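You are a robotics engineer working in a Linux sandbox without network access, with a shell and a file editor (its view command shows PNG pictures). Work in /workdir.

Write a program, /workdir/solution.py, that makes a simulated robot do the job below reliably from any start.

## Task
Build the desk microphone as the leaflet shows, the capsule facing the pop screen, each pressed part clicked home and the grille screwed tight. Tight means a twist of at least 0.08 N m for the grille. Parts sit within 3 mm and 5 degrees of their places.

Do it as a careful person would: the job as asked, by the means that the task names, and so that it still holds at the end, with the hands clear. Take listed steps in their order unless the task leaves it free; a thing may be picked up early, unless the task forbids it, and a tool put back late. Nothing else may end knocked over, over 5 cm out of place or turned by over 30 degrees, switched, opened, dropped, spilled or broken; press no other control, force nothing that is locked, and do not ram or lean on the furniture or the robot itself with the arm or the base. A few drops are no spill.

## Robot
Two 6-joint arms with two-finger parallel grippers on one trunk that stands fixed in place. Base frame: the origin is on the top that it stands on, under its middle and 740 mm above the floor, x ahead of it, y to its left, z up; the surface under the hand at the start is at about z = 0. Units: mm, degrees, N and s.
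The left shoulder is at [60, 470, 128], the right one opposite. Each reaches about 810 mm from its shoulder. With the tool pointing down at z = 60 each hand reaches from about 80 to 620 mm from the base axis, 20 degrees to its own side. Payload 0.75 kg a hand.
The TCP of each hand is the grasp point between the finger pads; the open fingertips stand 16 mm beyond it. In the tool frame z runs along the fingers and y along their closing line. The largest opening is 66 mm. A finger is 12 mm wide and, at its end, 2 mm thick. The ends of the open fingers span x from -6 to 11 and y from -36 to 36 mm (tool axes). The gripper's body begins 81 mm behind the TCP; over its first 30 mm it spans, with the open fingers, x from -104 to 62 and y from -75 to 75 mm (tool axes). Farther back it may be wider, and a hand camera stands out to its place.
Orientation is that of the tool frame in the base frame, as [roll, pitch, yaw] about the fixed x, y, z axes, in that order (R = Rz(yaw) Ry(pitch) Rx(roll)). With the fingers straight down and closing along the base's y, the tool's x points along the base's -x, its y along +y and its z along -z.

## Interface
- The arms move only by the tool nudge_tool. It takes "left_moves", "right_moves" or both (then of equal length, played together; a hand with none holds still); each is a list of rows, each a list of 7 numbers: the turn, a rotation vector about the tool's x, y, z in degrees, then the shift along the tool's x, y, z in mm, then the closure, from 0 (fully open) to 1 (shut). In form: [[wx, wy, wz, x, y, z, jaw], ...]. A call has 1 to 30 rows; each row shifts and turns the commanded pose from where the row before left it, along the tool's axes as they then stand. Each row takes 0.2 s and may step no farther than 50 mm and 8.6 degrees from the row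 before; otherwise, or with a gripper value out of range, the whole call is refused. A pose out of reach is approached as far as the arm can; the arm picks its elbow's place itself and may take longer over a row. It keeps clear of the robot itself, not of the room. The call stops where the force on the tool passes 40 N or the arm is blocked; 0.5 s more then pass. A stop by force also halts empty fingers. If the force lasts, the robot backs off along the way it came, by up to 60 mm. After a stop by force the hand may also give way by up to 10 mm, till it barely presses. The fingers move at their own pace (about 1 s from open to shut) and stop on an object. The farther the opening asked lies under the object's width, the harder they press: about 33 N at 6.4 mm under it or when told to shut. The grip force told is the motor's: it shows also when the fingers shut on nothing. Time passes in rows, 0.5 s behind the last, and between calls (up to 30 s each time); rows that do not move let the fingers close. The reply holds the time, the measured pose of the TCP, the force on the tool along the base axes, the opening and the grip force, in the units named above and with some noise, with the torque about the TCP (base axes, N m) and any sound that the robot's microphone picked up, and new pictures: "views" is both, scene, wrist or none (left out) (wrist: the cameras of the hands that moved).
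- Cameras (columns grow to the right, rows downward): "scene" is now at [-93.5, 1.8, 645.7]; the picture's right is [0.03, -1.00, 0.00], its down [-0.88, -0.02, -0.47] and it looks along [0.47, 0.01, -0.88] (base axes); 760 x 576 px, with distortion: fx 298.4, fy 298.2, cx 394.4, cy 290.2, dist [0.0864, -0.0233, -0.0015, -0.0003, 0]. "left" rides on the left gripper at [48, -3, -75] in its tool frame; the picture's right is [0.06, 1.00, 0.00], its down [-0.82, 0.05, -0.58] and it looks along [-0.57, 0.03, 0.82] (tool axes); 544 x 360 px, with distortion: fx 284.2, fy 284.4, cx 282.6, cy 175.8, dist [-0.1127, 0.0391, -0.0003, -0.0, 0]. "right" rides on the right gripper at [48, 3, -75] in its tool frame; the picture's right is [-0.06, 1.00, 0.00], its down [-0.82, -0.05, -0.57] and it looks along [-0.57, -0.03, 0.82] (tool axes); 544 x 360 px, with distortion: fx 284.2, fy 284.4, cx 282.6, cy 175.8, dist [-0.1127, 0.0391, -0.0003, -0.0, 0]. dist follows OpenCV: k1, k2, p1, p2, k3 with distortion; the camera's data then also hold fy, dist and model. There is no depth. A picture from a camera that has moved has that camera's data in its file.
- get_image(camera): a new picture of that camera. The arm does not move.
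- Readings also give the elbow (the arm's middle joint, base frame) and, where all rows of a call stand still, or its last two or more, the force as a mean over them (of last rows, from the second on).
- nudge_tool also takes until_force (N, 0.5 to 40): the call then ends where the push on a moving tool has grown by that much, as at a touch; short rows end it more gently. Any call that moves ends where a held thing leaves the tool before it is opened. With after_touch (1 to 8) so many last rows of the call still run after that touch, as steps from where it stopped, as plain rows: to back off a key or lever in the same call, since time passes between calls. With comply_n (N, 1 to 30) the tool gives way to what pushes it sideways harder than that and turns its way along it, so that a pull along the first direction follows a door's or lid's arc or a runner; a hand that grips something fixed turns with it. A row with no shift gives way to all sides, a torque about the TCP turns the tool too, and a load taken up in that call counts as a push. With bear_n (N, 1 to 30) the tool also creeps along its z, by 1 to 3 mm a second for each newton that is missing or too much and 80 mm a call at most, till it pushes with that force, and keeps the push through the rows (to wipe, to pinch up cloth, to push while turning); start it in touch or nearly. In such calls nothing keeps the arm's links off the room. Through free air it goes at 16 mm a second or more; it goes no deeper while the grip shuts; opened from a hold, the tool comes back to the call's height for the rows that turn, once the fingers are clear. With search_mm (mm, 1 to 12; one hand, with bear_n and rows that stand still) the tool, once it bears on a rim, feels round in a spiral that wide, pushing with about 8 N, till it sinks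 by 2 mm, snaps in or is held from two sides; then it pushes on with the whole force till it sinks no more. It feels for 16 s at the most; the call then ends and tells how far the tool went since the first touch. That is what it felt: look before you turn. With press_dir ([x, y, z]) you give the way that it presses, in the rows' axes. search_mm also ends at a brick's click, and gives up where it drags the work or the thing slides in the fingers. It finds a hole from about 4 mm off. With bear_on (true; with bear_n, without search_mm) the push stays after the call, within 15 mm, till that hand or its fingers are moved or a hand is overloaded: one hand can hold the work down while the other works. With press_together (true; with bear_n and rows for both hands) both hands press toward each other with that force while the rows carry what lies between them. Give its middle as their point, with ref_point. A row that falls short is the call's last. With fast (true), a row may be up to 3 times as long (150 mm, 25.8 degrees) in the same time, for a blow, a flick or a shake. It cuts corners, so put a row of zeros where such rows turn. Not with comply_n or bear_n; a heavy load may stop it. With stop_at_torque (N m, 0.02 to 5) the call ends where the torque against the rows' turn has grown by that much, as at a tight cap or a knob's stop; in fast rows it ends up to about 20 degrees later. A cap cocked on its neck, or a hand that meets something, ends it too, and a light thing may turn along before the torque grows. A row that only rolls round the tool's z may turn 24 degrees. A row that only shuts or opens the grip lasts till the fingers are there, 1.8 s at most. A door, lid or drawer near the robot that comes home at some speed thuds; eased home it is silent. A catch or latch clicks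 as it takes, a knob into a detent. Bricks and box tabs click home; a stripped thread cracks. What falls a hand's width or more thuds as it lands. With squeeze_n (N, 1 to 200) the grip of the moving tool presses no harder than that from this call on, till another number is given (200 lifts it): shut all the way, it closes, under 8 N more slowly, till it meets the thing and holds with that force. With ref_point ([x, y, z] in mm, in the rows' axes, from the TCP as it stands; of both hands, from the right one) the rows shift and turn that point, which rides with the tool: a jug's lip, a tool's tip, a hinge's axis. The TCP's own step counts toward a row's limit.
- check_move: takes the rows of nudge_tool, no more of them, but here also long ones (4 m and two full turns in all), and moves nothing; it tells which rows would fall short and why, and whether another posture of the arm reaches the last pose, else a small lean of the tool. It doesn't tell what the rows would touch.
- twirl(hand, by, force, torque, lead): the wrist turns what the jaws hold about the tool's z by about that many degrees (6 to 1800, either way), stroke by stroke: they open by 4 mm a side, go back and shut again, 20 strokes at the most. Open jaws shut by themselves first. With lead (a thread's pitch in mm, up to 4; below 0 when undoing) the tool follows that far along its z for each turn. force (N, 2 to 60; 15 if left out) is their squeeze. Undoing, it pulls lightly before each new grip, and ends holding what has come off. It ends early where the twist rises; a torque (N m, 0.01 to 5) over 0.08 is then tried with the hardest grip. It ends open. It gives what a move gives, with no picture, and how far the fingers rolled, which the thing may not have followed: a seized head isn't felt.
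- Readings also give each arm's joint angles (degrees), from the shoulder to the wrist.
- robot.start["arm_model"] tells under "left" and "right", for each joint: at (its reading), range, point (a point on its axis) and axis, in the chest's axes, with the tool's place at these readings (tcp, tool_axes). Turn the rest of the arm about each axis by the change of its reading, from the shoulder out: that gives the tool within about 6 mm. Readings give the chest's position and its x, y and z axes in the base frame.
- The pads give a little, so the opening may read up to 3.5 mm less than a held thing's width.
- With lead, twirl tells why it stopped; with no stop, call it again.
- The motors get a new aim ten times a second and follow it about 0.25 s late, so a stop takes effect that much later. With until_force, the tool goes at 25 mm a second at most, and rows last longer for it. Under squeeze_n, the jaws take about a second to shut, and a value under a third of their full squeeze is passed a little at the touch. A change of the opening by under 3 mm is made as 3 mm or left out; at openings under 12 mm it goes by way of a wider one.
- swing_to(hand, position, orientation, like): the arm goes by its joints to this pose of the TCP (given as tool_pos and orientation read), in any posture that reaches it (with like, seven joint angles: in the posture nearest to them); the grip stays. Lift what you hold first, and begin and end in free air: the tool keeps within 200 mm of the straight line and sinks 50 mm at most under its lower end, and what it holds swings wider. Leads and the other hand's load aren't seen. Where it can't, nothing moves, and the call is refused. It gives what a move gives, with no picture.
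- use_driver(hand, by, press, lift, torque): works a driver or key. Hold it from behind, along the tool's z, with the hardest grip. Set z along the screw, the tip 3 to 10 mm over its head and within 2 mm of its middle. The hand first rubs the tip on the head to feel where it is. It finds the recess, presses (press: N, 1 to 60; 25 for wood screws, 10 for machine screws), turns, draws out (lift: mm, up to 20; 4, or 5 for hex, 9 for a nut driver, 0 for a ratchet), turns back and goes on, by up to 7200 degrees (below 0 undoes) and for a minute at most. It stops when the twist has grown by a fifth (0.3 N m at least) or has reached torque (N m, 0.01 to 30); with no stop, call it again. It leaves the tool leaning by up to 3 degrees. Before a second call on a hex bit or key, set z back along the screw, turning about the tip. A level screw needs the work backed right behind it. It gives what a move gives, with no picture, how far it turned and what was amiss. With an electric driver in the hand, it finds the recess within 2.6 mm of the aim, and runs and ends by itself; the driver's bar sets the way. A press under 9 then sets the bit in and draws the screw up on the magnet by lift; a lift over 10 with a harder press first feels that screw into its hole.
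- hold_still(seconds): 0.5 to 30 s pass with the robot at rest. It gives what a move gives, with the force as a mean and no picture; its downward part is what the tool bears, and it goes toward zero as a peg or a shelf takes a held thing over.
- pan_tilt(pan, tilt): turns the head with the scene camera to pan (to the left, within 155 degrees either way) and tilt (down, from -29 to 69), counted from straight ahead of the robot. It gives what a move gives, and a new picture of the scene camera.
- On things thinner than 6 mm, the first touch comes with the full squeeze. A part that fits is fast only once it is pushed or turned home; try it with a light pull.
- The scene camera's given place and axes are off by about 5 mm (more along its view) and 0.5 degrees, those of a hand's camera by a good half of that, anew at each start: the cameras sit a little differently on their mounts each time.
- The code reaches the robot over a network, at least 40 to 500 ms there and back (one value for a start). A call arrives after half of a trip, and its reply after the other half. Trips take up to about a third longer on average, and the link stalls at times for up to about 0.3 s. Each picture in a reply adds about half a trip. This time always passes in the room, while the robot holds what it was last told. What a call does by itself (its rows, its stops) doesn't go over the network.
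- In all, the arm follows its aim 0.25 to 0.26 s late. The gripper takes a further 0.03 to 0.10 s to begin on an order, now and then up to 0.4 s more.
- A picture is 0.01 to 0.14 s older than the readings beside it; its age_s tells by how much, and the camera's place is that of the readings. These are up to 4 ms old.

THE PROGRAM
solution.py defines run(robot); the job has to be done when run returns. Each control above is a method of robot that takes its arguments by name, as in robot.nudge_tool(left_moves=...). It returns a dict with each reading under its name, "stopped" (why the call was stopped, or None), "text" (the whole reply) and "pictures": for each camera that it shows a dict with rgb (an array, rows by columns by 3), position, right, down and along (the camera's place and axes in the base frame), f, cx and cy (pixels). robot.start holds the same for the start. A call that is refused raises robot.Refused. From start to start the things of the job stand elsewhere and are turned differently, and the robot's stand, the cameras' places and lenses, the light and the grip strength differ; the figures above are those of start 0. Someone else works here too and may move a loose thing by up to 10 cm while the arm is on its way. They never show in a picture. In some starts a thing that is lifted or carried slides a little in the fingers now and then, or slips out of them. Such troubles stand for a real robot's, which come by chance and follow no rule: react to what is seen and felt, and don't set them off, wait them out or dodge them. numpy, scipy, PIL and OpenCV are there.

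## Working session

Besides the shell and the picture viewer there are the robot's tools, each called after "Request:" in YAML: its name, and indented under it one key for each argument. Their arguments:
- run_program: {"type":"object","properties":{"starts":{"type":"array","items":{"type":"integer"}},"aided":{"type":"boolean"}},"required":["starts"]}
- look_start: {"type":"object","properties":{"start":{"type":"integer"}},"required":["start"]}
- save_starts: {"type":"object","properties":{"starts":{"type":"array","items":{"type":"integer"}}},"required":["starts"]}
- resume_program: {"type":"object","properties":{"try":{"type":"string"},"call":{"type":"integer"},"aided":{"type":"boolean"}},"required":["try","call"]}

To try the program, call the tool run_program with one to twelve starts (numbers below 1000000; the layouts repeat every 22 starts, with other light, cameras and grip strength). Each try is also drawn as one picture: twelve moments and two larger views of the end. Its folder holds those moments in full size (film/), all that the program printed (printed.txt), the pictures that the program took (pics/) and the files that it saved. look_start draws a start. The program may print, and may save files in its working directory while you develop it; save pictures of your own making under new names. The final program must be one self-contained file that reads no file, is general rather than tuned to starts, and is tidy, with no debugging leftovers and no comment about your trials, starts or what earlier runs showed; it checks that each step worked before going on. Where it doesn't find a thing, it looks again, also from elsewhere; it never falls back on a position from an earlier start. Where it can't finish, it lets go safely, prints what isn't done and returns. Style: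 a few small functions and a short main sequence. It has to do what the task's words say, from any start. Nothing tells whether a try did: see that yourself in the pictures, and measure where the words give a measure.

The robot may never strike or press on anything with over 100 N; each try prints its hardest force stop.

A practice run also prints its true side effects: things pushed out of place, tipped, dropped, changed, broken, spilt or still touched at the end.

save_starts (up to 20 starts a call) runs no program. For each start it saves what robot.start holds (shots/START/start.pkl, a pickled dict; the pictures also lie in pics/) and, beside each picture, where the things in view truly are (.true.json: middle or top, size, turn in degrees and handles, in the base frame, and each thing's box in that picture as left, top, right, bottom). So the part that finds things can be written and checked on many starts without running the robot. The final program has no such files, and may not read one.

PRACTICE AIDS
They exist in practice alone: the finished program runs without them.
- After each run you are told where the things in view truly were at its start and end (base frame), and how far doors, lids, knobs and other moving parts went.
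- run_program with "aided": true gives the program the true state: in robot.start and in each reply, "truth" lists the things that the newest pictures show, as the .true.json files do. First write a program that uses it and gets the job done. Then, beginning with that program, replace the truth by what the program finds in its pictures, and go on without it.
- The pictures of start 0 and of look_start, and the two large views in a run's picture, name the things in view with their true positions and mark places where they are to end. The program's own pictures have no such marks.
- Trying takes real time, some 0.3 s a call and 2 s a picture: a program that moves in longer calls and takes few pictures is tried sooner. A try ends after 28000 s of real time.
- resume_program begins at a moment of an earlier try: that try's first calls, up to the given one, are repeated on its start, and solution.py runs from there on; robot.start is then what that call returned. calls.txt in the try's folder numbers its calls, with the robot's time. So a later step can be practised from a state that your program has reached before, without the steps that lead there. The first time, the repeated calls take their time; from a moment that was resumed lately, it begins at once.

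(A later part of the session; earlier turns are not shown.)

```bash
cd /workdir; python dev/brief.py 027_start26 4 22 | cut -c1-200; python dev/brief.py 027_start26 10 50 | cut -c1-200; grep twirl runs/027_start26/dev.txt
```

```text
[230 353] ==== 4 circuit board
[230 353] LOCATE circuit board
[233 358] INSPECT circuit board
[237 363] placed circuit board [ 204. -265. 6.] lean 0 miss 6
fit0 look board 0.61 -0.0 0.0 -0.1 -0.0 0.0 0.1
[241 363] plan 9.0 right w12 tip None tilt 15 15 [ 68. -12. 138. -21. 51. 95.] [83. 43. 44. -0. 77. -6.] to [142. 122. 135.]
[241 363] PICK circuit board
fit1 look board 0.55 0.0 -0.0 0.6 0.0 -1.1 -0.1
[248 375] grip 0 -> 10.8 32.9
fit2 chec board 0.56 0.0 -0.0 -0.2 0.1 -0.1 -0.1 /0.58 /0.62
[251 378] fit5 <genexpr> rack q=0.62 d [ -0.44 0.97 -0.88 -11.8 5.98 0.63] prior [2. 3. 4. 5. 5. 1.] 0.1s
[251 378] fit6 <genexpr> rack q=0.11 d [-0.86 -0.16 -0.66 -8.69 14.12 -0.21] prior [2. 3. 4. 5. 5. 1.] 0.1s
[251 378] FIT_ON circuit board
fit7 chec board 0.52 -0.0 -0.1 -0.0 0.1 -0.2 -0.1 /0.60 /0.62
fit10 look foot 0.53 -0.1 -0.0 0.0 0.4 -0.4 -0.3
fit11 chec board 0.44 -0.0 -0.1 0.0 0.1 -0.1 -0.0 /0.55 /0.55
fit14 look foot 0.60 -0.0 0.0 0.0 -0.0 -0.1 -0.1
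[261 398] press 11.2 settled [0.32 0.3 0.22][-0.1 -0.1 0. ]
      (-0.1,0.3)8.9/1 (0.0,0.6)6.0/2 (0.1,0.5)4.4/1 (0.2,0.2)3.4/2 (-0.1,0.2)1.6/2 (0.2,0.2)0.5/1 (0.2,0.2)0.5/3 (0.1,0.1)0.4/0 (-0.1,-0.1)0.6/-3 (-0.2,-0.5)0.8/2 (-0.3,-0.6)0.5/6 (-0.5,-0.9)0.2/10 (-
[277 411] SOUND snap
      (-0.7,-2.0)-1.1/19*
fit15 chec board 0.53 0.0 -0.0 0.0 -0.0 0.2 0.2 /0.58 /0.63
[617 1061] ==== 10 pop screen
[617 1061] LOCATE pop screen
[620 1068] INSPECT pop screen
[624 1072] placed pop screen [ 177. -368. 6.] lean 0 miss 7
fit130 look screen 0.78 0.0 -0.0 0.0 -0.0 -0.1 -0.2
[634 1072] plan 14.3 right w14 tip 91 tilt 45 46 [ 60. 8. 132. -14. 82. -10.] [ 63. 43. 76. 37. 85. -128.] to [158. -20. 19.]
[634 1072] PICK pop screen
fit131 look screen 0.65 -0.1 -0.0 0.0 -0.7 -0.4 -0.0
[641 1095] grip 0 -> 13.0 32.9
fit132 chec screen 0.60 -0.3 -0.1 0.2 -0.3 -0.2 -0.2 /0.62 /0.61
[644 1100] fit135 <genexpr> rack q=0.30 d [-0. 0. 0. -0. 0. 0.] prior [2. 3. 4. 5. 5. 1.] 0.0s
[644 1100] fit136 <genexpr> rack q=0.47 d [-0.04 0.27 -0.98 -0.87 1.47 0.03] prior [2. 3. 4. 5. 5. 1.] 0.1s
[644 1100] SET_DOWN pop screen
fit137 chec screen 0.66 0.2 -0.0 -0.0 -0.2 0.1 -0.1 /0.73 /0.73
[649 1112] press 4 settled [-0.37 0.18 0.27][ 0. -0. -0.1]
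      (-0.0,0.1)1.7/0 (-0.0,0.1)0.0/0 (-0.0,-0.2)-0.6/6 (-0.0,-0.2)-0.6/10 (-0.0,-0.3)-0.6/13
[660 1123] LOCATE pop screen
[664 1132] INSPECT pop screen
[668 1138] placed pop screen [118. -18. 8.] lean 91 miss 3
fit140 look screen 0.58 -0.0 0.0 -0.1 0.4 0.3 0.1
[672 1150] plan 6.0 left w14 tip None tilt 36 55 [ 65. 46. 67. 32. 86. -123.] [118. 24. 110. -47. 85. -42.] to [ 34. 125. 58.]
[672 1150] PICK pop screen
fit141 look screen 0.69 0.0 -0.0 -0.0 -0.1 -0.9 -0.5
[683 1171] grip 0 -> 13.0 32.5
fit142 chec screen 0.55 0.3 0.1 -0.1 -0.1 0.2 0.1 /0.59 /0.59
[686 1175] fit145 <genexpr> rack q=0.30 d [ 0. 0. -0. 0. 0. 0.] prior [2. 3. 4. 5. 5. 1.] 0.0s
[686 1175] fit146 <genexpr> rack q=0.30 d [-0. -0. 0. 0. -0. 0.] prior [2. 3. 4. 5. 5. 1.] 0.0s
[686 1175] FIT_ON pop screen
fit147 chec screen 0.39 0.0 0.0 0.0 -0.0 0.0 -0.0 /0.43 /0.48
fit150 look foot 0.60 -0.0 0.0 0.2 0.8 0.3 0.3
fit151 chec screen 0.47 0.0 -0.1 0.0 0.0 0.0 0.0 /0.48 /0.50
fit154 look foot 0.68 -0.0 0.0 0.1 0.2 0.0 0.0
[701 1216] press 16.7 settled [-0.31 0.58 -0.26][ 0.1 -0.1 -0.1]
      (0.4,0.3)14.4/2 (0.2,-0.2)11.9/1 (0.9,-0.2)10.3/2 (1.1,-0.5)8.6/0 (1.1,-0.7)7.1/1 (1.1,-0.8)6.0/1 (1.2,-1.0)5.1/2 (1.2,-0.7)4.2/0 (0.9,-0.5)3.7/1 (1.3,-0.5)1.1/1 (1.2,-0.6)-0.4/4 (1.3,-0.6)-0.5/
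[716 1228] SOUND snap
      (1.6,-0.9)-1.7/19*
fit155 chec screen 0.42 0.1 -0.1 -0.0 -0.0 0.0 0.0 /0.57 /0.58
fit158 look foot 0.71 -0.0 0.0 0.0 0.2 -0.2 0.1
fit159 look foot 0.76 -0.0 0.0 -0.0 -0.2 0.1 -0.0
fit160 look screen 0.53 0.1 0.1 0.2 -0.0 0.3 0.2
[725 1240] seated True home True [ 0.07 -1. 0.32 1.28 0.32 -1.06]
[725 1240] JOINED pop screen {'centre': [46.0, 123.0, 122.0], 'size': [14.0, 93.0, 206.0], 'yaw': 1.0}
[590 933]    twirl [146.3, 128.1, 198.5] None 240.0
[595 960]    twirl [145.7, 128.1, 199.1] None 240.0
[600 987]    twirl [146.7, 127.8, 201.5] None 240.0
[605 1014]    twirl [147.0, 126.9, 201.2] None 240.0
[609 1036]    twirl [144.6, 126.9, 201.0] the twist at the wrist rose to the torque asked for 106.0
[615 1059]    twirl [147.4, 129.2, 202.6] the twist at the wrist rose to the torque asked for 0.0
```

View /workdir/runs/027_start26/film.png

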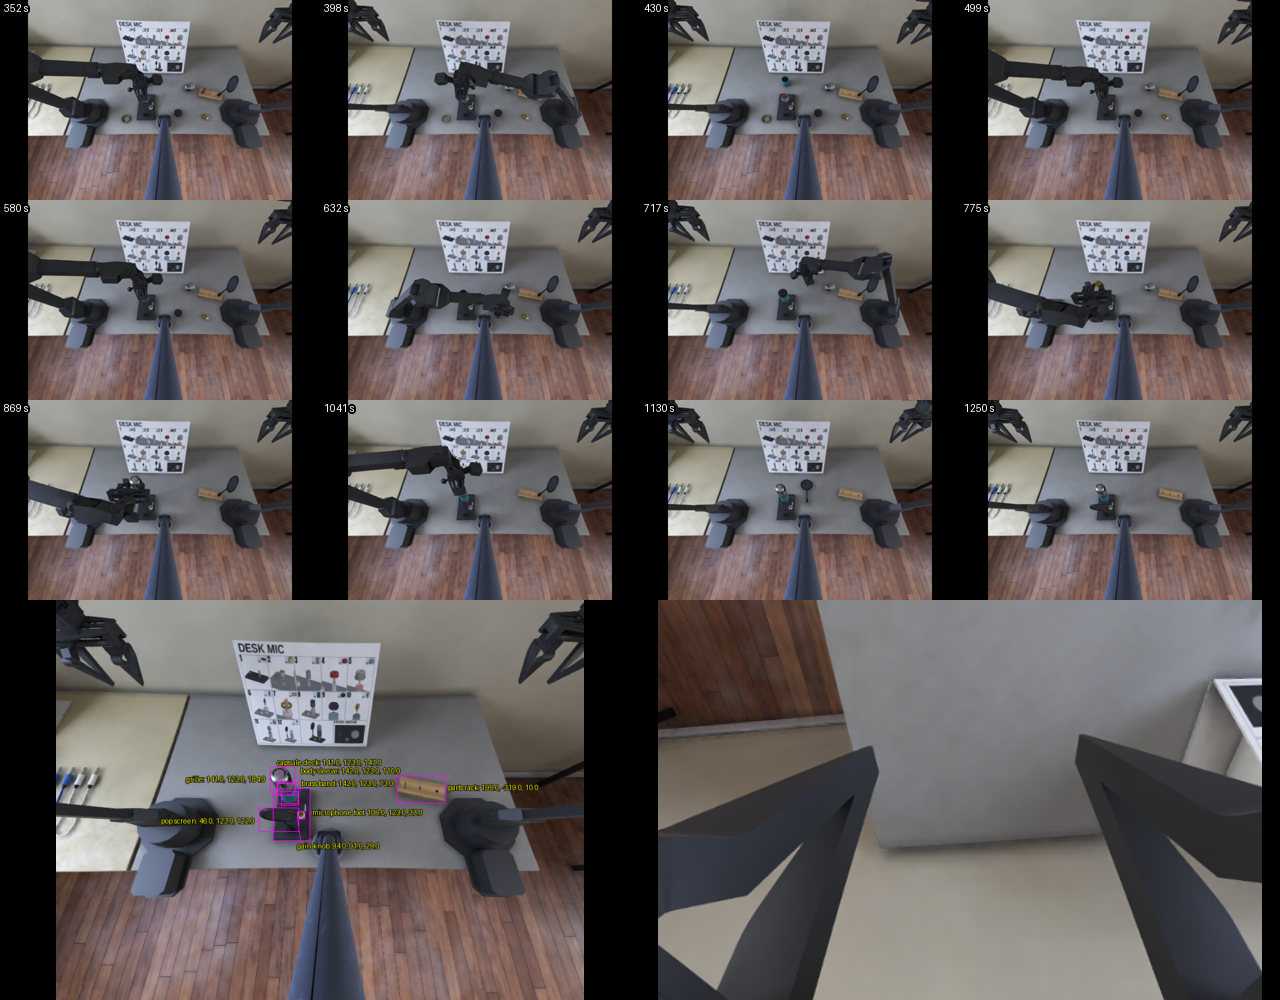

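Request:
run_program:
  starts: [28,20,14,18,29,30,31,41,32,44,45,46]
  aided: true

```text
start 28: the program ran to its end; ended at 1174 s after 644 calls; force stops 0; side effects: none; picture: runs/028_start28/film.png
truly, at the start (base frame, mm): microphone foot middle [157.0, 103.0, 37.0], turned -166.0 degrees; stem tube middle [132.0, -22.0, 15.0], turned -78.0 degrees; rubber damper middle [213.0, -271.0, 6.0], turned -122.0 degrees; brass band middle [207.0, -110.0, 5.0], turned 173.0 degrees; body sleeve middle [-38.0, -116.0, 32.0], turned -166.0 degrees; gain knob middle [282.0, 287.0, 9.0], turned -132.0 degrees; bottom cup middle [333.0, -145.0, 13.0], turned 169.0 degrees; circuit board middle [-3.0, 188.0, 37.0], turned 98.0 degrees; capsule deck middle [-7.0, 105.0, 12.0], turned -89.0 degrees; capsule middle [256.0, 408.0, 6.0], turned 20.0 degrees; grille middle [163.0, 327.0, 25.0], turned -178.0 degrees; pop screen middle [-17.0, 292.0, 109.0], turned 98.0 degrees; parts rack middle [-11.0, 242.0, 10.0], turned 98.0 degrees
truly, at the end (base frame, mm): microphone foot middle [157.0, 103.0, 37.0], turned -166.0 degrees; stem tube middle [123.0, 95.0, 33.0], turned -74.0 degrees; brass band middle [123.0, 95.0, 73.0], turned -166.0 degrees; body sleeve middle [124.0, 94.0, 110.0], turned 147.0 degrees; gain knob middle [161.0, 137.0, 29.0], turned -170.0 degrees; capsule deck middle [124.0, 95.0, 146.0], turned -166.0 degrees; grille middle [124.0, 95.0, 183.0], turned 62.0 degrees; pop screen middle [215.0, 118.0, 122.0], turned -166.0 degrees
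[451] Trying again: the capsule is not where it was.
calls 644 time 1174.0 cpu 268

start 20: the program ran to its end; ended at 1195 s after 628 calls; force stops 0; side effects: none; picture: runs/028_start20/film.png
truly, at the start (base frame, mm): microphone foot middle [259.0, -45.0, 37.0], turned 90.0 degrees; stem tube middle [83.0, 33.0, 15.0], turned -85.0 degrees; rubber damper middle [81.0, 104.0, 6.0], turned -75.0 degrees; brass band middle [163.0, 212.0, 5.0], turned -168.0 degrees; body sleeve middle [57.0, 270.0, 32.0], turned -71.0 degrees; gain knob middle [73.0, -341.0, 9.0], turned -20.0 degrees; bottom cup middle [256.0, 127.0, 13.0], turned -122.0 degrees; circuit board middle [256.0, -192.0, 37.0], turned -74.0 degrees; capsule deck middle [164.0, -203.0, 12.0], turned -27.0 degrees; capsule middle [48.0, -258.0, 6.0], turned -112.0 degrees; grille middle [55.0, -131.0, 25.0], turned 155.0 degrees; pop screen middle [285.0, -293.0, 109.0], turned -74.0 degrees; microphone leaflet middle [474.0, 87.0, 133.0], turned -95.0 degrees; parts rack middle [271.0, -245.0, 10.0], turned -74.0 degrees
truly, at the end (base frame, mm): microphone foot middle [259.0, -45.0, 37.0], turned 90.0 degrees; stem tube middle [259.0, -9.0, 33.0], turned -86.0 degrees; brass band middle [258.0, -10.0, 73.0], turned -163.0 degrees; body sleeve middle [259.0, -9.0, 110.0], turned -137.0 degrees; gain knob middle [291.0, -57.0, 29.0], turned -29.0 degrees; bottom cup middle [258.0, -10.0, 73.0], turned -90.0 degrees; circuit board middle [258.0, -10.0, 109.0], turned -90.0 degrees; capsule deck middle [258.0, -10.0, 147.0], turned -90.0 degrees; capsule middle [258.0, -10.0, 174.0], turned -90.0 degrees; grille middle [258.0, -10.0, 184.0], turned -92.0 degrees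; pop screen middle [259.0, -105.0, 122.0], turned -90.0 degrees; parts rack middle [270.0, -245.0, 10.0], turned -75.0 degrees
calls 628 time 1194.7 cpu 179

start 14: the program ran to its end; ended at 1526 s after 825 calls; force stops 0; side effects: desk screen is still touched; picture: runs/028_start14/film.png
truly, at the start (base frame, mm): microphone foot middle [181.0, 30.0, 37.0], turned -5.0 degrees; stem tube middle [47.0, -214.0, 15.0], turned -55.0 degrees; rubber damper middle [318.0, 54.0, 6.0], turned -116.0 degrees; brass band middle [38.0, 198.0, 5.0], turned -3.0 degrees; body sleeve middle [273.0, 189.0, 32.0], turned -122.0 degrees; gain knob middle [112.0, -273.0, 9.0], turned 6.0 degrees; bottom cup middle [227.0, 376.0, 13.0], turned 130.0 degrees; circuit board middle [263.0, -174.0, 37.0], turned -107.0 degrees; capsule deck middle [10.0, -122.0, 12.0], turned -37.0 degrees; capsule middle [354.0, -199.0, 6.0], turned 100.0 degrees; grille middle [-19.0, -297.0, 25.0], turned -30.0 degrees; pop screen middle [232.0, -274.0, 109.0], turned -107.0 degrees; microphone leaflet middle [507.0, 28.0, 133.0], turned -88.0 degrees; parts rack middle [247.0, -226.0, 10.0], turned -107.0 degrees
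truly, at the end (base frame, mm): microphone foot middle [182.0, 30.0, 37.0], turned -5.0 degrees; stem tube middle [217.0, 27.0, 33.0], turned -68.0 degrees; brass band middle [217.0, 27.0, 73.0], turned 24.0 degrees; body sleeve middle [216.0, 27.0, 110.0], turned -130.0 degrees; gain knob middle [167.0, -1.0, 29.0], turned 18.0 degrees; bottom cup middle [216.0, 27.0, 73.0], turned 175.0 degrees; capsule deck middle [216.0, 27.0, 147.0], turned -6.0 degrees; grille middle [216.0, 27.0, 184.0], turned -177.0 degrees; pop screen middle [316.0, -475.0, 301.0], turned 91.0 degrees; parts rack middle [246.0, -228.0, 10.0], turned -107.0 degrees
[811] Trying again: the pop screen does not go onto its seat.
[815] Trying again: no hand can take the pop screen further.
[816] Trying again: no hand can take the pop screen further.
[817] Trying again: no hand can take the pop screen further.
[818] Trying again: no hand can take the pop screen further.
[819] Trying again: no hand can take the pop screen further.
[820] Trying again: no hand can take the pop screen further.
[821] Trying again: no hand can take the pop screen further.
[822] Trying again: no hand can take the pop screen further.
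[823] Trying again: no hand can take the pop screen further.
[824] Trying again: no hand can take the pop screen further.
[825] Trying again: no hand can take the pop screen further.
[825] Stopped: the pop screen could not be fitted. Not fitted: pop screen
[825] The hands are not clear: no hand can take the pop screen further.
calls 825 time 1525.5 cpu 256

start 18: the program ran to its end; ended at 964 s after 547 calls; force stops 1, the hardest at 45 N; side effects: none; picture: runs/028_start18/film.png
truly, at the start (base frame, mm): microphone foot middle [165.0, -23.0, 37.0], turned -85.0 degrees; stem tube middle [43.0, -100.0, 15.0], turned 119.0 degrees; rubber damper middle [16.0, 198.0, 6.0], turned -138.0 degrees; brass band middle [200.0, 125.0, 5.0], turned -9.0 degrees; body sleeve middle [110.0, 149.0, 32.0], turned -77.0 degrees; gain knob middle [306.0, -85.0, 9.0], turned 82.0 degrees; bottom cup middle [215.0, 261.0, 13.0], turned -130.0 degrees; circuit board middle [256.0, -182.0, 37.0], turned -106.0 degrees; capsule deck middle [102.0, -268.0, 12.0], turned 4.0 degrees; capsule middle [182.0, -406.0, 6.0], turned 128.0 degrees; grille middle [69.0, -176.0, 25.0], turned 10.0 degrees; pop screen middle [227.0, -283.0, 109.0], turned -106.0 degrees; microphone leaflet middle [488.0, 33.0, 133.0], turned -87.0 degrees; parts rack middle [240.0, -235.0, 10.0], turned -106.0 degrees
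truly, at the end (base frame, mm): microphone foot middle [165.0, -23.0, 37.0], turned -85.0 degrees; stem tube middle [168.0, -57.0, 33.0], turned 114.0 degrees; rubber damper middle [168.0, -57.0, 53.0], turned -129.0 degrees; brass band middle [168.0, -58.0, 73.0], turned -78.0 degrees; body sleeve middle [168.0, -58.0, 110.0], turned -77.0 degrees; gain knob middle [132.0, -14.0, 29.0], turned 112.0 degrees; bottom cup middle [168.0, -58.0, 73.0], turned -85.0 degrees; circuit board middle [168.0, -58.0, 109.0], turned -85.0 degrees; capsule deck middle [285.0, 143.0, 25.0], turned 180.0 degrees; capsule middle [182.0, -406.0, 6.0], turned 128.0 degrees; grille middle [69.0, -176.0, 25.0], turned 10.0 degrees; pop screen middle [227.0, -283.0, 109.0], turned -106.0 degrees; parts rack middle [240.0, -235.0, 10.0], turned -106.0 degrees
[427] Trying again: the capsule deck slipped out of the fingers.
[479] Trying again: the left arm was stopped.
[486] Trying again: the foot is not where it seemed to be.
[493] Trying again: the foot is not where it seemed to be.
[500] Trying again: the foot is not where it seemed to be.
[507] Trying again: the foot is not where it seemed to be.
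[514] Trying again: the foot is not where it seemed to be.
[523] Trying again: the foot is not where it seemed to be.
[531] Trying again: the foot is not where it seemed to be.
[538] Trying again: the foot is not where it seemed to be.
[545] Trying again: the foot is not where it seemed to be.
[545] Stopped: the capsule deck could not be fitted. Not fitted: capsule deck, capsule, grille, pop screen
calls 547 time 963.7 cpu 214

start 29: the program ran to its end; ended at 1505 s after 720 calls; force stops 0; side effects: none; picture: runs/028_start29/film.png
truly, at the start (base frame, mm): microphone foot middle [154.0, -7.0, 37.0], turned 77.0 degrees; stem tube middle [178.0, 152.0, 15.0], turned -5.0 degrees; rubber damper middle [336.0, 63.0, 6.0], turned -43.0 degrees; brass band middle [175.0, 291.0, 5.0], turned -104.0 degrees; body sleeve middle [300.0, 216.0, 32.0], turned -3.0 degrees; gain knob middle [262.0, 26.0, 9.0], turned 156.0 degrees; bottom cup middle [27.0, 165.0, 13.0], turned -30.0 degrees; circuit board middle [261.0, -187.0, 37.0], turned -91.0 degrees; capsule deck middle [163.0, -162.0, 12.0], turned 51.0 degrees; capsule middle [78.0, -305.0, 6.0], turned -169.0 degrees; grille middle [-24.0, -105.0, 25.0], turned 66.0 degrees; pop screen middle [258.0, -292.0, 109.0], turned -91.0 degrees; microphone leaflet middle [495.0, 11.0, 133.0], turned -88.0 degrees; parts rack middle [259.0, -242.0, 10.0], turned -91.0 degrees
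truly, at the end (base frame, mm): microphone foot middle [151.0, -7.0, 37.0], turned 75.0 degrees; brass band middle [160.0, 26.0, 73.0], turned -117.0 degrees; body sleeve middle [160.0, 26.0, 110.0], turned -34.0 degrees; gain knob middle [179.0, -27.0, 29.0], turned 129.0 degrees; capsule deck middle [160.0, 27.0, 147.0], turned 75.0 degrees; grille middle [160.0, 27.0, 184.0], turned -26.0 degrees; pop screen middle [135.0, -65.0, 122.0], turned -106.0 degrees; parts rack middle [259.0, -242.0, 10.0], turned -91.0 degrees
[435] Trying again: the capsule deck is not where it was.
calls 720 time 1504.7 cpu 223

start 30: the program ran to its end; ended at 1424 s after 765 calls; force stops 0; side effects: none; picture: runs/028_start30/film.png
truly, at the start (base frame, mm): microphone foot middle [117.0, 129.0, 37.0], turned 8.0 degrees; stem tube middle [261.0, 130.0, 15.0], turned 100.0 degrees; rubber damper middle [-24.0, 243.0, 6.0], turned -54.0 degrees; brass band middle [90.0, 335.0, 5.0], turned 152.0 degrees; body sleeve middle [172.0, -13.0, 32.0], turned 25.0 degrees; gain knob middle [-26.0, -321.0, 9.0], turned 171.0 degrees; bottom cup middle [210.0, 365.0, 13.0], turned -121.0 degrees; circuit board middle [110.0, -114.0, 37.0], turned -103.0 degrees; capsule deck middle [-19.0, -114.0, 12.0], turned -116.0 degrees; capsule middle [248.0, -103.0, 6.0], turned -5.0 degrees; grille middle [146.0, -329.0, 25.0], turned -118.0 degrees; pop screen middle [86.0, -216.0, 109.0], turned -103.0 degrees; microphone leaflet middle [454.0, 76.0, 133.0], turned -87.0 degrees
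truly, at the end (base frame, mm): microphone foot middle [117.0, 128.0, 37.0], turned 7.0 degrees; brass band middle [152.0, 133.0, 73.0], turned 150.0 degrees; body sleeve middle [152.0, 132.0, 110.0], turned 22.0 degrees; gain knob middle [110.0, 95.0, 29.0], turned 111.0 degrees; capsule deck middle [152.0, 133.0, 147.0], turned 7.0 degrees; grille middle [152.0, 133.0, 184.0], turned -34.0 degrees; pop screen middle [58.0, 120.0, 122.0], turned 6.0 degrees
[532] Trying again: the capsule slipped out of the fingers.
[558] Trying again: the capsule slipped out of the fingers.
calls 765 time 1423.8 cpu 284

start 31: the program ran to its end; ended at 1168 s after 665 calls; force stops 0; side effects: none; picture: runs/028_start31/film.png
truly, at the start (base frame, mm): microphone foot middle [148.0, -9.0, 37.0], turned -104.0 degrees; stem tube middle [174.0, 266.0, 15.0], turned 155.0 degrees; rubber damper middle [17.0, 184.0, 6.0], turned -120.0 degrees; brass band middle [279.0, 126.0, 5.0], turned 126.0 degrees; body sleeve middle [307.0, -19.0, 32.0], turned -59.0 degrees; gain knob middle [-13.0, -124.0, 9.0], turned -104.0 degrees; bottom cup middle [192.0, 137.0, 13.0], turned -79.0 degrees; circuit board middle [213.0, -266.0, 37.0], turned -105.0 degrees; capsule deck middle [80.0, -283.0, 12.0], turned 160.0 degrees; capsule middle [338.0, -231.0, 6.0], turned 16.0 degrees; grille middle [220.0, -173.0, 25.0], turned 80.0 degrees; pop screen middle [186.0, -368.0, 109.0], turned -105.0 degrees; microphone leaflet middle [473.0, 43.0, 133.0], turned -91.0 degrees; parts rack middle [199.0, -320.0, 10.0], turned -105.0 degrees
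truly, at the end (base frame, mm): microphone foot middle [148.0, -9.0, 37.0], turned -103.0 degrees; brass band middle [140.0, -43.0, 73.0], turned 105.0 degrees; body sleeve middle [140.0, -43.0, 110.0], turned -47.0 degrees; gain knob middle [120.0, 10.0, 29.0], turned -100.0 degrees; capsule deck middle [140.0, -43.0, 147.0], turned 76.0 degrees; capsule middle [140.0, -43.0, 174.0], turned 77.0 degrees; grille middle [140.0, -43.0, 184.0], turned -57.0 degrees; pop screen middle [162.0, 49.0, 122.0], turned -104.0 degrees; parts rack middle [199.0, -320.0, 10.0], turned -105.0 degrees
calls 665 time 1168.3 cpu 219

start 41: the program ran to its end; ended at 1458 s after 706 calls; force stops 0; side effects: none; picture: runs/028_start41/film.png
truly, at the start (base frame, mm): microphone foot middle [246.0, -22.0, 37.0], turned -5.0 degrees; stem tube middle [220.0, 203.0, 15.0], turned 77.0 degrees; rubber damper middle [72.0, 93.0, 6.0], turned -179.0 degrees; brass band middle [65.0, 260.0, 5.0], turned -87.0 degrees; body sleeve middle [156.0, 326.0, 32.0], turned -169.0 degrees; gain knob middle [180.0, -120.0, 9.0], turned 158.0 degrees; bottom cup middle [229.0, 121.0, 13.0], turned 29.0 degrees; circuit board middle [94.0, -262.0, 37.0], turned -56.0 degrees; capsule deck middle [369.0, -337.0, 12.0], turned -89.0 degrees; capsule middle [96.0, -172.0, 6.0], turned 50.0 degrees; grille middle [0.0, -129.0, 25.0], turned 166.0 degrees; pop screen middle [153.0, -349.0, 109.0], turned -56.0 degrees; microphone leaflet middle [483.0, -53.0, 133.0], turned -91.0 degrees; parts rack middle [125.0, -308.0, 10.0], turned -56.0 degrees
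truly, at the end (base frame, mm): microphone foot middle [246.0, -23.0, 37.0], turned -7.0 degrees; body sleeve middle [281.0, -27.0, 110.0], turned -145.0 degrees; gain knob middle [230.0, -53.0, 29.0], turned 160.0 degrees; capsule deck middle [281.0, -27.0, 147.0], turned -7.0 degrees; capsule middle [281.0, -27.0, 174.0], turned 172.0 degrees; grille middle [281.0, -27.0, 184.0], turned -37.0 degrees; pop screen middle [187.0, -15.0, 122.0], turned -9.0 degrees; parts rack middle [125.0, -309.0, 10.0], turned -56.0 degrees
[504] Trying again: the capsule slipped out of the fingers.
calls 706 time 1458.4 cpu 217

start 32: the program ran to its end; ended at 1252 s after 669 calls; force stops 0; side effects: none; picture: runs/028_start32/film.png
truly, at the start (base frame, mm): microphone foot middle [203.0, 110.0, 37.0], turned -93.0 degrees; stem tube middle [68.0, -125.0, 15.0], turned -117.0 degrees; rubber damper middle [48.0, 216.0, 6.0], turned -127.0 degrees; brass band middle [87.0, 319.0, 5.0], turned -10.0 degrees; body sleeve middle [313.0, 206.0, 32.0], turned -115.0 degrees; gain knob middle [38.0, 70.0, 9.0], turned 116.0 degrees; bottom cup middle [176.0, 322.0, 13.0], turned 114.0 degrees; circuit board middle [142.0, -113.0, 37.0], turned -83.0 degrees; capsule deck middle [298.0, -69.0, 12.0], turned -17.0 degrees; capsule middle [250.0, -160.0, 6.0], turned -52.0 degrees; grille middle [44.0, -244.0, 25.0], turned 88.0 degrees; pop screen middle [156.0, -217.0, 109.0], turned -83.0 degrees; microphone leaflet middle [471.0, 93.0, 133.0], turned -91.0 degrees; parts rack middle [150.0, -168.0, 10.0], turned -83.0 degrees
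truly, at the end (base frame, mm): microphone foot middle [205.0, 110.0, 37.0], turned -97.0 degrees; stem tube middle [201.0, 75.0, 33.0], turned -168.0 degrees; brass band middle [201.0, 75.0, 73.0], turned 17.0 degrees; body sleeve middle [202.0, 76.0, 110.0], turned -154.0 degrees; gain knob middle [175.0, 126.0, 29.0], turned 8.0 degrees; capsule deck middle [201.0, 75.0, 147.0], turned -97.0 degrees; grille middle [201.0, 75.0, 184.0], turned -23.0 degrees; pop screen middle [213.0, 170.0, 122.0], turned -97.0 degrees
calls 669 time 1251.6 cpu 200

start 44: the program ran to its end; ended at 1051 s after 619 calls; force stops 0; side effects: none; picture: runs/028_start44/film.png
truly, at the start (base frame, mm): microphone foot middle [213.0, 25.0, 37.0], turned 124.0 degrees; stem tube middle [50.0, 201.0, 15.0], turned 50.0 degrees; rubber damper middle [171.0, 181.0, 6.0], turned -154.0 degrees; brass band middle [111.0, 306.0, 5.0], turned 46.0 degrees; body sleeve middle [353.0, 255.0, 32.0], turned 2.0 degrees; gain knob middle [26.0, -187.0, 9.0], turned 173.0 degrees; bottom cup middle [251.0, 260.0, 13.0], turned 110.0 degrees; circuit board middle [310.0, -151.0, 37.0], turned -97.0 degrees; capsule deck middle [174.0, -265.0, 12.0], turned 108.0 degrees; capsule middle [77.0, -132.0, 6.0], turned -169.0 degrees; grille middle [380.0, -359.0, 25.0], turned 118.0 degrees; pop screen middle [297.0, -255.0, 109.0], turned -97.0 degrees; parts rack middle [304.0, -206.0, 10.0], turned -97.0 degrees; microphone leaflet middle [483.0, -55.0, 133.0], turned -83.0 degrees
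truly, at the end (base frame, mm): microphone foot middle [213.0, 25.0, 37.0], turned 124.0 degrees; brass band middle [194.0, 54.0, 73.0], turned 9.0 degrees; body sleeve middle [194.0, 54.0, 110.0], turned -47.0 degrees; gain knob middle [247.0, 33.0, 29.0], turned 145.0 degrees; capsule deck middle [194.0, 54.0, 147.0], turned 124.0 degrees; grille middle [194.0, 54.0, 184.0], turned -6.0 degrees; pop screen middle [247.0, -25.0, 122.0], turned 124.0 degrees; parts rack middle [304.0, -206.0, 10.0], turned -97.0 degrees
calls 619 time 1051.0 cpu 182

start 45: the program ran to its end; ended at 1311 s after 644 calls; force stops 0; side effects: none; picture: runs/028_start45/film.png
truly, at the start (base frame, mm): microphone foot middle [212.0, 55.0, 37.0], turned 43.0 degrees; stem tube middle [298.0, 278.0, 15.0], turned 143.0 degrees; rubber damper middle [135.0, 333.0, 6.0], turned 132.0 degrees; brass band middle [194.0, 214.0, 5.0], turned 45.0 degrees; body sleeve middle [4.0, 144.0, 32.0], turned 9.0 degrees; gain knob middle [-8.0, -228.0, 9.0], turned -128.0 degrees; bottom cup middle [106.0, 224.0, 13.0], turned 67.0 degrees; circuit board middle [320.0, -236.0, 37.0], turned -114.0 degrees; capsule deck middle [340.0, -131.0, 12.0], turned -20.0 degrees; capsule middle [66.0, -120.0, 6.0], turned -60.0 degrees; grille middle [162.0, -178.0, 25.0], turned 78.0 degrees; pop screen middle [279.0, -332.0, 109.0], turned -114.0 degrees; parts rack middle [299.0, -287.0, 10.0], turned -114.0 degrees; microphone leaflet middle [506.0, 80.0, 133.0], turned -91.0 degrees
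truly, at the end (base frame, mm): microphone foot middle [212.0, 54.0, 37.0], turned 43.0 degrees; stem tube middle [238.0, 78.0, 33.0], turned 122.0 degrees; brass band middle [238.0, 78.0, 73.0], turned 25.0 degrees; body sleeve middle [238.0, 78.0, 110.0], turned 57.0 degrees; bottom cup middle [237.0, 78.0, 73.0], turned 43.0 degrees; capsule deck middle [237.0, 78.0, 147.0], turned 43.0 degrees; grille middle [237.0, 78.0, 184.0], turned 59.0 degrees; pop screen middle [168.0, 14.0, 122.0], turned 43.0 degrees; parts rack middle [298.0, -287.0, 10.0], turned -114.0 degrees
[343] Trying again: the body sleeve is not where it was.
calls 644 time 1310.7 cpu 195

start 46: the program ran to its end; ended at 1101 s after 593 calls; force stops 0; side effects: none; picture: runs/028_start46/film.png
truly, at the start (base frame, mm): microphone foot middle [223.0, -44.0, 37.0], turned -64.0 degrees; stem tube middle [131.0, 208.0, 15.0], turned -135.0 degrees; rubber damper middle [66.0, 215.0, 6.0], turned 34.0 degrees; brass band middle [148.0, 142.0, 5.0], turned 110.0 degrees; body sleeve middle [240.0, 150.0, 32.0], turned 99.0 degrees; gain knob middle [91.0, -71.0, 9.0], turned 125.0 degrees; bottom cup middle [83.0, 338.0, 13.0], turned 100.0 degrees; circuit board middle [191.0, -277.0, 37.0], turned -60.0 degrees; capsule deck middle [77.0, -172.0, 12.0], turned 61.0 degrees; capsule middle [202.0, -203.0, 6.0], turned 142.0 degrees; grille middle [419.0, -271.0, 25.0], turned 66.0 degrees; pop screen middle [245.0, -368.0, 109.0], turned -60.0 degrees; microphone leaflet middle [510.0, 9.0, 133.0], turned -91.0 degrees; parts rack middle [219.0, -325.0, 10.0], turned -60.0 degrees
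truly, at the end (base frame, mm): microphone foot middle [224.0, -44.0, 37.0], turned -64.0 degrees; stem tube middle [239.0, -75.0, 33.0], turned -140.0 degrees; brass band middle [239.0, -75.0, 73.0], turned 109.0 degrees; body sleeve middle [239.0, -75.0, 110.0], turned 91.0 degrees; gain knob middle [190.0, -47.0, 29.0], turned 124.0 degrees; bottom cup middle [239.0, -75.0, 73.0], turned -64.0 degrees; circuit board middle [239.0, -75.0, 109.0], turned -64.0 degrees; capsule deck middle [239.0, -75.0, 147.0], turned 116.0 degrees; capsule middle [239.0, -75.0, 174.0], turned -66.0 degrees; grille middle [239.0, -75.0, 184.0], turned -66.0 degrees; pop screen middle [198.0, 11.0, 122.0], turned 116.0 degrees; parts rack middle [219.0, -325.0, 10.0], turned -60.0 degrees
calls 593 time 1100.8 cpu 200
```

```bash
cd /workdir; python dev/brief.py 028_start14 10 70 | cut -c1-210 | head -56
```

```text
[616 1179] ==== 10 pop screen
[616 1179] LOCATE pop screen
[619 1187] INSPECT pop screen
[623 1192] placed pop screen [ 227. -277. 6.] lean 0 miss 4
fit218 look screen 0.74 -0.1 -0.0 -0.1 -0.1 0.1 -0.1
[627 1192] plan 9.4 right w7 tip None tilt 65 65 [ 88. 12. 132. -49. 86. -31.] [ 91. 13. 125. -135. 28. -31.] to [113. 26. 97.]
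[627 1192] PICK pop screen
fit219 look screen 0.70 0.1 0.1 0.1 -1.0 -1.1 -0.1
[635 1216] grip 0 -> 5.6 32.8 /0.57 /0.59 /0.59
[638 1220] fit223 <genexpr> rack q=0.44 d [-0.22 0.13 1.95 0. -5.38 0.03] prior [2. 3. 4. 5. 5. 1.] 0.1s
[638 1220] fit224 <genexpr> rack q=0.39 d [-0.05 0.1 1.27 -0. -2.65 0.01] prior [2. 3. 4. 5. 5. 1.] 0.1s
[638 1220] FIT_ON pop screen
fit225 chec screen 0.15 0.0 -0.1 -0.0 0.1 0.1 0.0 /0.28 /0.38
fit228 look foot 0.30 0.0 0.0 0.0 0.6 -0.3 0.1
fit229 chec screen 0.24 0.0 0.0 -0.0 -0.0 -0.0 -0.0 /0.33 /0.41
fit232 look foot 0.51 0.0 0.0 -0.0 0.1 -0.1 0.0
[652 1254] press 7.0 settled [ 0.88 -3.87 -10.01][-0.3 -1.3 -0. ]
      (0.1,1.0)7.0/5 (0.1,0.8)7.0/10 (0.1,0.6)7.0/12 (-0.3,0.6)6.9/14
fit233 chec screen 0.07 -0.0 0.0 0.0 -0.0 -0.0 0.0 /0.45 /0.47
fit236 look foot 0.42 0.0 0.0 0.0 0.1 -0.1 0.1
fit237 chec screen 0.50 0.1 0.0 0.0 -0.0 0.1 -0.0 /0.51 /0.51
fit240 look foot 0.39 0.0 0.0 0.0 0.0 0.1 0.1
[666 1276] press 10.2 settled [0.15 0.09 0.47][ 0.1 -0. -0.1]
      (-0.2,0.0)8.3/2 (-0.1,0.1)5.6/2 (-0.2,0.4)4.7/3 (0.6,0.7)4.9/6 (0.5,1.0)4.8/10 (0.8,0.8)4.7/15
fit241 chec screen 0.43 0.0 0.0 0.0 -0.0 -0.0 -0.0 /0.48 /0.48
fit244 look foot 0.40 -0.0 -0.0 0.0 -0.1 -0.1 -0.1
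fit245 chec screen 0.42 0.3 -0.1 0.0 0.1 0.2 -0.2 /0.51 /0.52
fit248 look foot 0.33 0.0 0.0 0.0 -0.0 0.1 0.1
[685 1305] press 7.2 settled [-0.35 0.06 -0.6 ][-0. -0.2 -0.1]
      (0.1,0.3)5.2/2 (0.1,0.1)4.1/2 (0.3,0.4)4.1/3 (0.3,0.4)3.8/6 (0.3,0.3)3.7/10 (0.0,0.3)3.7/15 (0.3,0.6)3.8/17 (0.0,0.7)3.8/20 (0.3,-0.2)3.4/26 (0.4,-0.7)3.0/27 (-0.8,-1.1)2.0/27 (0.3,-2.1)0.7/27 (0.3,-2.4)0
fit249 chec screen 0.29 -0.0 -0.1 0.0 0.1 -0.0 -0.0 /0.40 /0.46
fit252 look foot 0.31 0.0 0.0 0.0 0.0 0.0 0.1
fit253 chec screen 0.35 0.0 0.0 -0.0 -0.0 0.0 -0.0 /0.37 /0.51
fit256 look foot 0.24 -0.0 -0.0 0.0 0.1 -0.0 -0.0
[717 1346] press 17.6 settled [-0.23 0.35 0.64][ 0.2 0. -0.1]
      (-0.2,0.1)15.3/1 (-0.1,0.3)12.3/2 (-0.3,0.7)7.4/1 (-0.6,0.7)3.2/2 (-0.3,0.7)1.0/0 (-0.3,0.8)-1.9/0 (-0.3,0.9)-2.9/2 (-0.2,1.3)-2.9/3 (0.0,1.3)-2.9/7 (0.2,1.1)-3.0/10 (-0.1,0.8)-3.0/16 (-0.7,0.5)-3.4/21 (-
fit257 chec screen 0.43 0.0 -0.1 -0.0 0.1 -0.0 -0.0 /0.44 /0.48
fit260 look foot 0.32 -0.0 0.0 0.0 0.0 -0.1 -0.1
fit261 chec screen 0.33 0.1 -0.1 -0.0 0.1 0.1 -0.0 /0.35 /0.35
fit264 look foot 0.22 -0.0 -0.0 -0.0 0.0 -0.0 -0.0
[742 1379] press 17.4 settled [0.12 0.16 0.35][ 0.1 0. -0.3]
      (0.0,0.0)15.3/2 (0.4,0.3)12.3/1 (0.2,0.4)7.7/2 (-0.1,0.3)3.4/2 (-0.2,0.2)1.1/2 (-0.3,0.3)-1.8/0 (-0.0,0.5)-2.8/2 (0.1,0.8)-3.4/2 (0.3,1.0)-3.5/6 (0.2,1.5)-3.7/11
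fit265 chec screen 0.44 -0.0 0.0 -0.0 -0.1 -0.0 -0.0 /0.48 /0.48
fit268 look foot 0.32 -0.0 -0.0 0.0 0.1 0.0 -0.0
fit269 chec screen 0.36 -0.0 0.1 -0.0 -0.1 -0.0 -0.0 /0.36 /0.50
fit272 look foot 0.21 0.0 0.0 -0.0 -0.1 -0.0 0.0
[763 1409] press 16.5 settled [ 0.07 0.36 -0.45][-0.1 0. -0.2]
      (0.1,0.1)14.6/1 (0.1,0.4)11.8/0 (0.6,0.5)7.7/1 (0.1,0.6)4.2/1 (0.1,0.4)2.9/1 (0.1,0.4)1.3/0 (-0.1,0.3)-0.1/1 (-0.6,0.5)-2.2/1 (-0.3,0.5)-3.8/0
fit273 chec screen 0.41 -0.0 0.1 -0.0 -0.1 -0.0 -0.0 /0.48 /0.47
fit276 look foot 0.35 0.0 0.0 0.0 0.1 0.1 0.1
fit277 chec screen 0.36 -0.6 0.1 -0.0 -0.1 -0.6 0.2 /0.35 /0.39
fit280 look foot 0.32 0.0 -0.0 0.1 -0.1 0.1 0.0
[784 1443] press 18.2 settled [-1.48 0.83 1.2 ][ 0.4 0.2 -0.2]
      (0.4,-0.6)15.2/2 (0.6,-0.5)11.1/0 (0.4,-0.6)5.3/1 (0.3,-0.8)1.9/1 (0.2,-0.6)-0.9/1 (0.3,0.3)-3.4/2 (0.4,1.0)-3.5/4
fit281 chec screen 0.45 -0.5 0.1 -0.0 -0.1 -0.5 0.1 /0.49 /0.47
fit284 look foot 0.43 -0.0 -0.0 -0.0 -0.1 0.1 -0.0
```

```bash
cd /workdir; python dev/brief.py 028_start18 7 70 | cut -c1-210 | head -46
```

```text
[407 638] ==== 7 capsule deck
[407 638] LOCATE capsule deck
[410 645] INSPECT capsule deck
[414 650] placed capsule deck [ 100. -267. 0.] lean 0 miss 2
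fit149 look deck 0.42 0.0 -0.0 0.1 -0.3 0.0 0.2
[414 650] slot -0.5
[416 650] plan 0.5 right w50 tip None tilt 0 0 [ 78. -13. 148. 2. 44. -44.] [75. 13. 86. 2. 80. 40.] to [168. -56. 158.]
[416 650] PICK capsule deck
fit150 look deck 0.53 0.0 0.0 0.1 0.5 -0.5 0.2
[419 662] slot -0.5
[423 669] grip 0 -> 48.3 29.9
fit151 chec deck 0.44 -0.1 -0.1 0.3 0.2 -0.3 0.2
[424 670] slot 1.0 /0.46
[424 670] slot 0.5 /0.49
[424 670] slot 0.0
[425 673] FIT_ON capsule deck
[427 676] STOPPED stopped in row 6 (right hand): the held thing left the tool; the commanded pose is now the measured one
[427 676] PRINT Trying again: the capsule deck slipped out of the fingers.
[429 678] LOCATE capsule deck
[432 684] INSPECT capsule deck
[440 714] placed capsule deck [ 49. -264. 23.] lean 180 miss 2
fit154 look deck 0.77 -0.0 -0.0 0.0 0.0 -0.0 0.0
[440 714] slot 0
[442 714] plan 145.2 right w50 tip 90 tilt 45 52 [ 89. 20. 120. 6. 84. 2.] [ 57. 51. 62. 61. 51. -53.] to [284. 134. 32.]
[442 714] PICK capsule deck
fit155 look deck 0.49 -0.0 -0.0 0.0 -0.2 -0.6 0.2
[445 744] slot 0
[449 751] grip 0 -> 48.3 30.0
fit156 chec deck 0.67 0.1 0.0 0.1 0.2 0.0 -0.1
[450 751] slot 0 /0.68
[450 751] slot 0 /0.67
[450 751] slot 0
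[451 754] SET_DOWN capsule deck
fit159 chec deck 0.70 0.0 -0.0 0.0 0.0 0.0 -0.0
[454 765] slot 0 /0.70
[454 765] slot 0 /0.71
[454 765] slot 0
[455 769] press 4 settled [0.21 0.87 1.08][ 0.2 0.1 -0.4]
      (0.3,-0.0)2.4/1 (0.1,-0.2)0.9/1 (0.2,-0.4)-0.3/2 (0.3,-0.1)-0.4/2 (1.1,0.8)-0.8/13
[465 778] LOCATE capsule deck
[468 785] INSPECT capsule deck
[472 790] placed capsule deck [283. 131. 25.] lean 90 miss 2
fit162 look deck 0.48 -0.1 0.0 -0.0 -0.0 -0.1 0.0
[472 790] slot 0
[474 790] plan 11.1 left w50 tip 0 tilt 47 45 [ 34. 15. 127. 72. 47. 76.] [ 93. 19. 120. -46. 67. 140.] to [176. 159. 22.]
[474 790] PICK capsule deck
```

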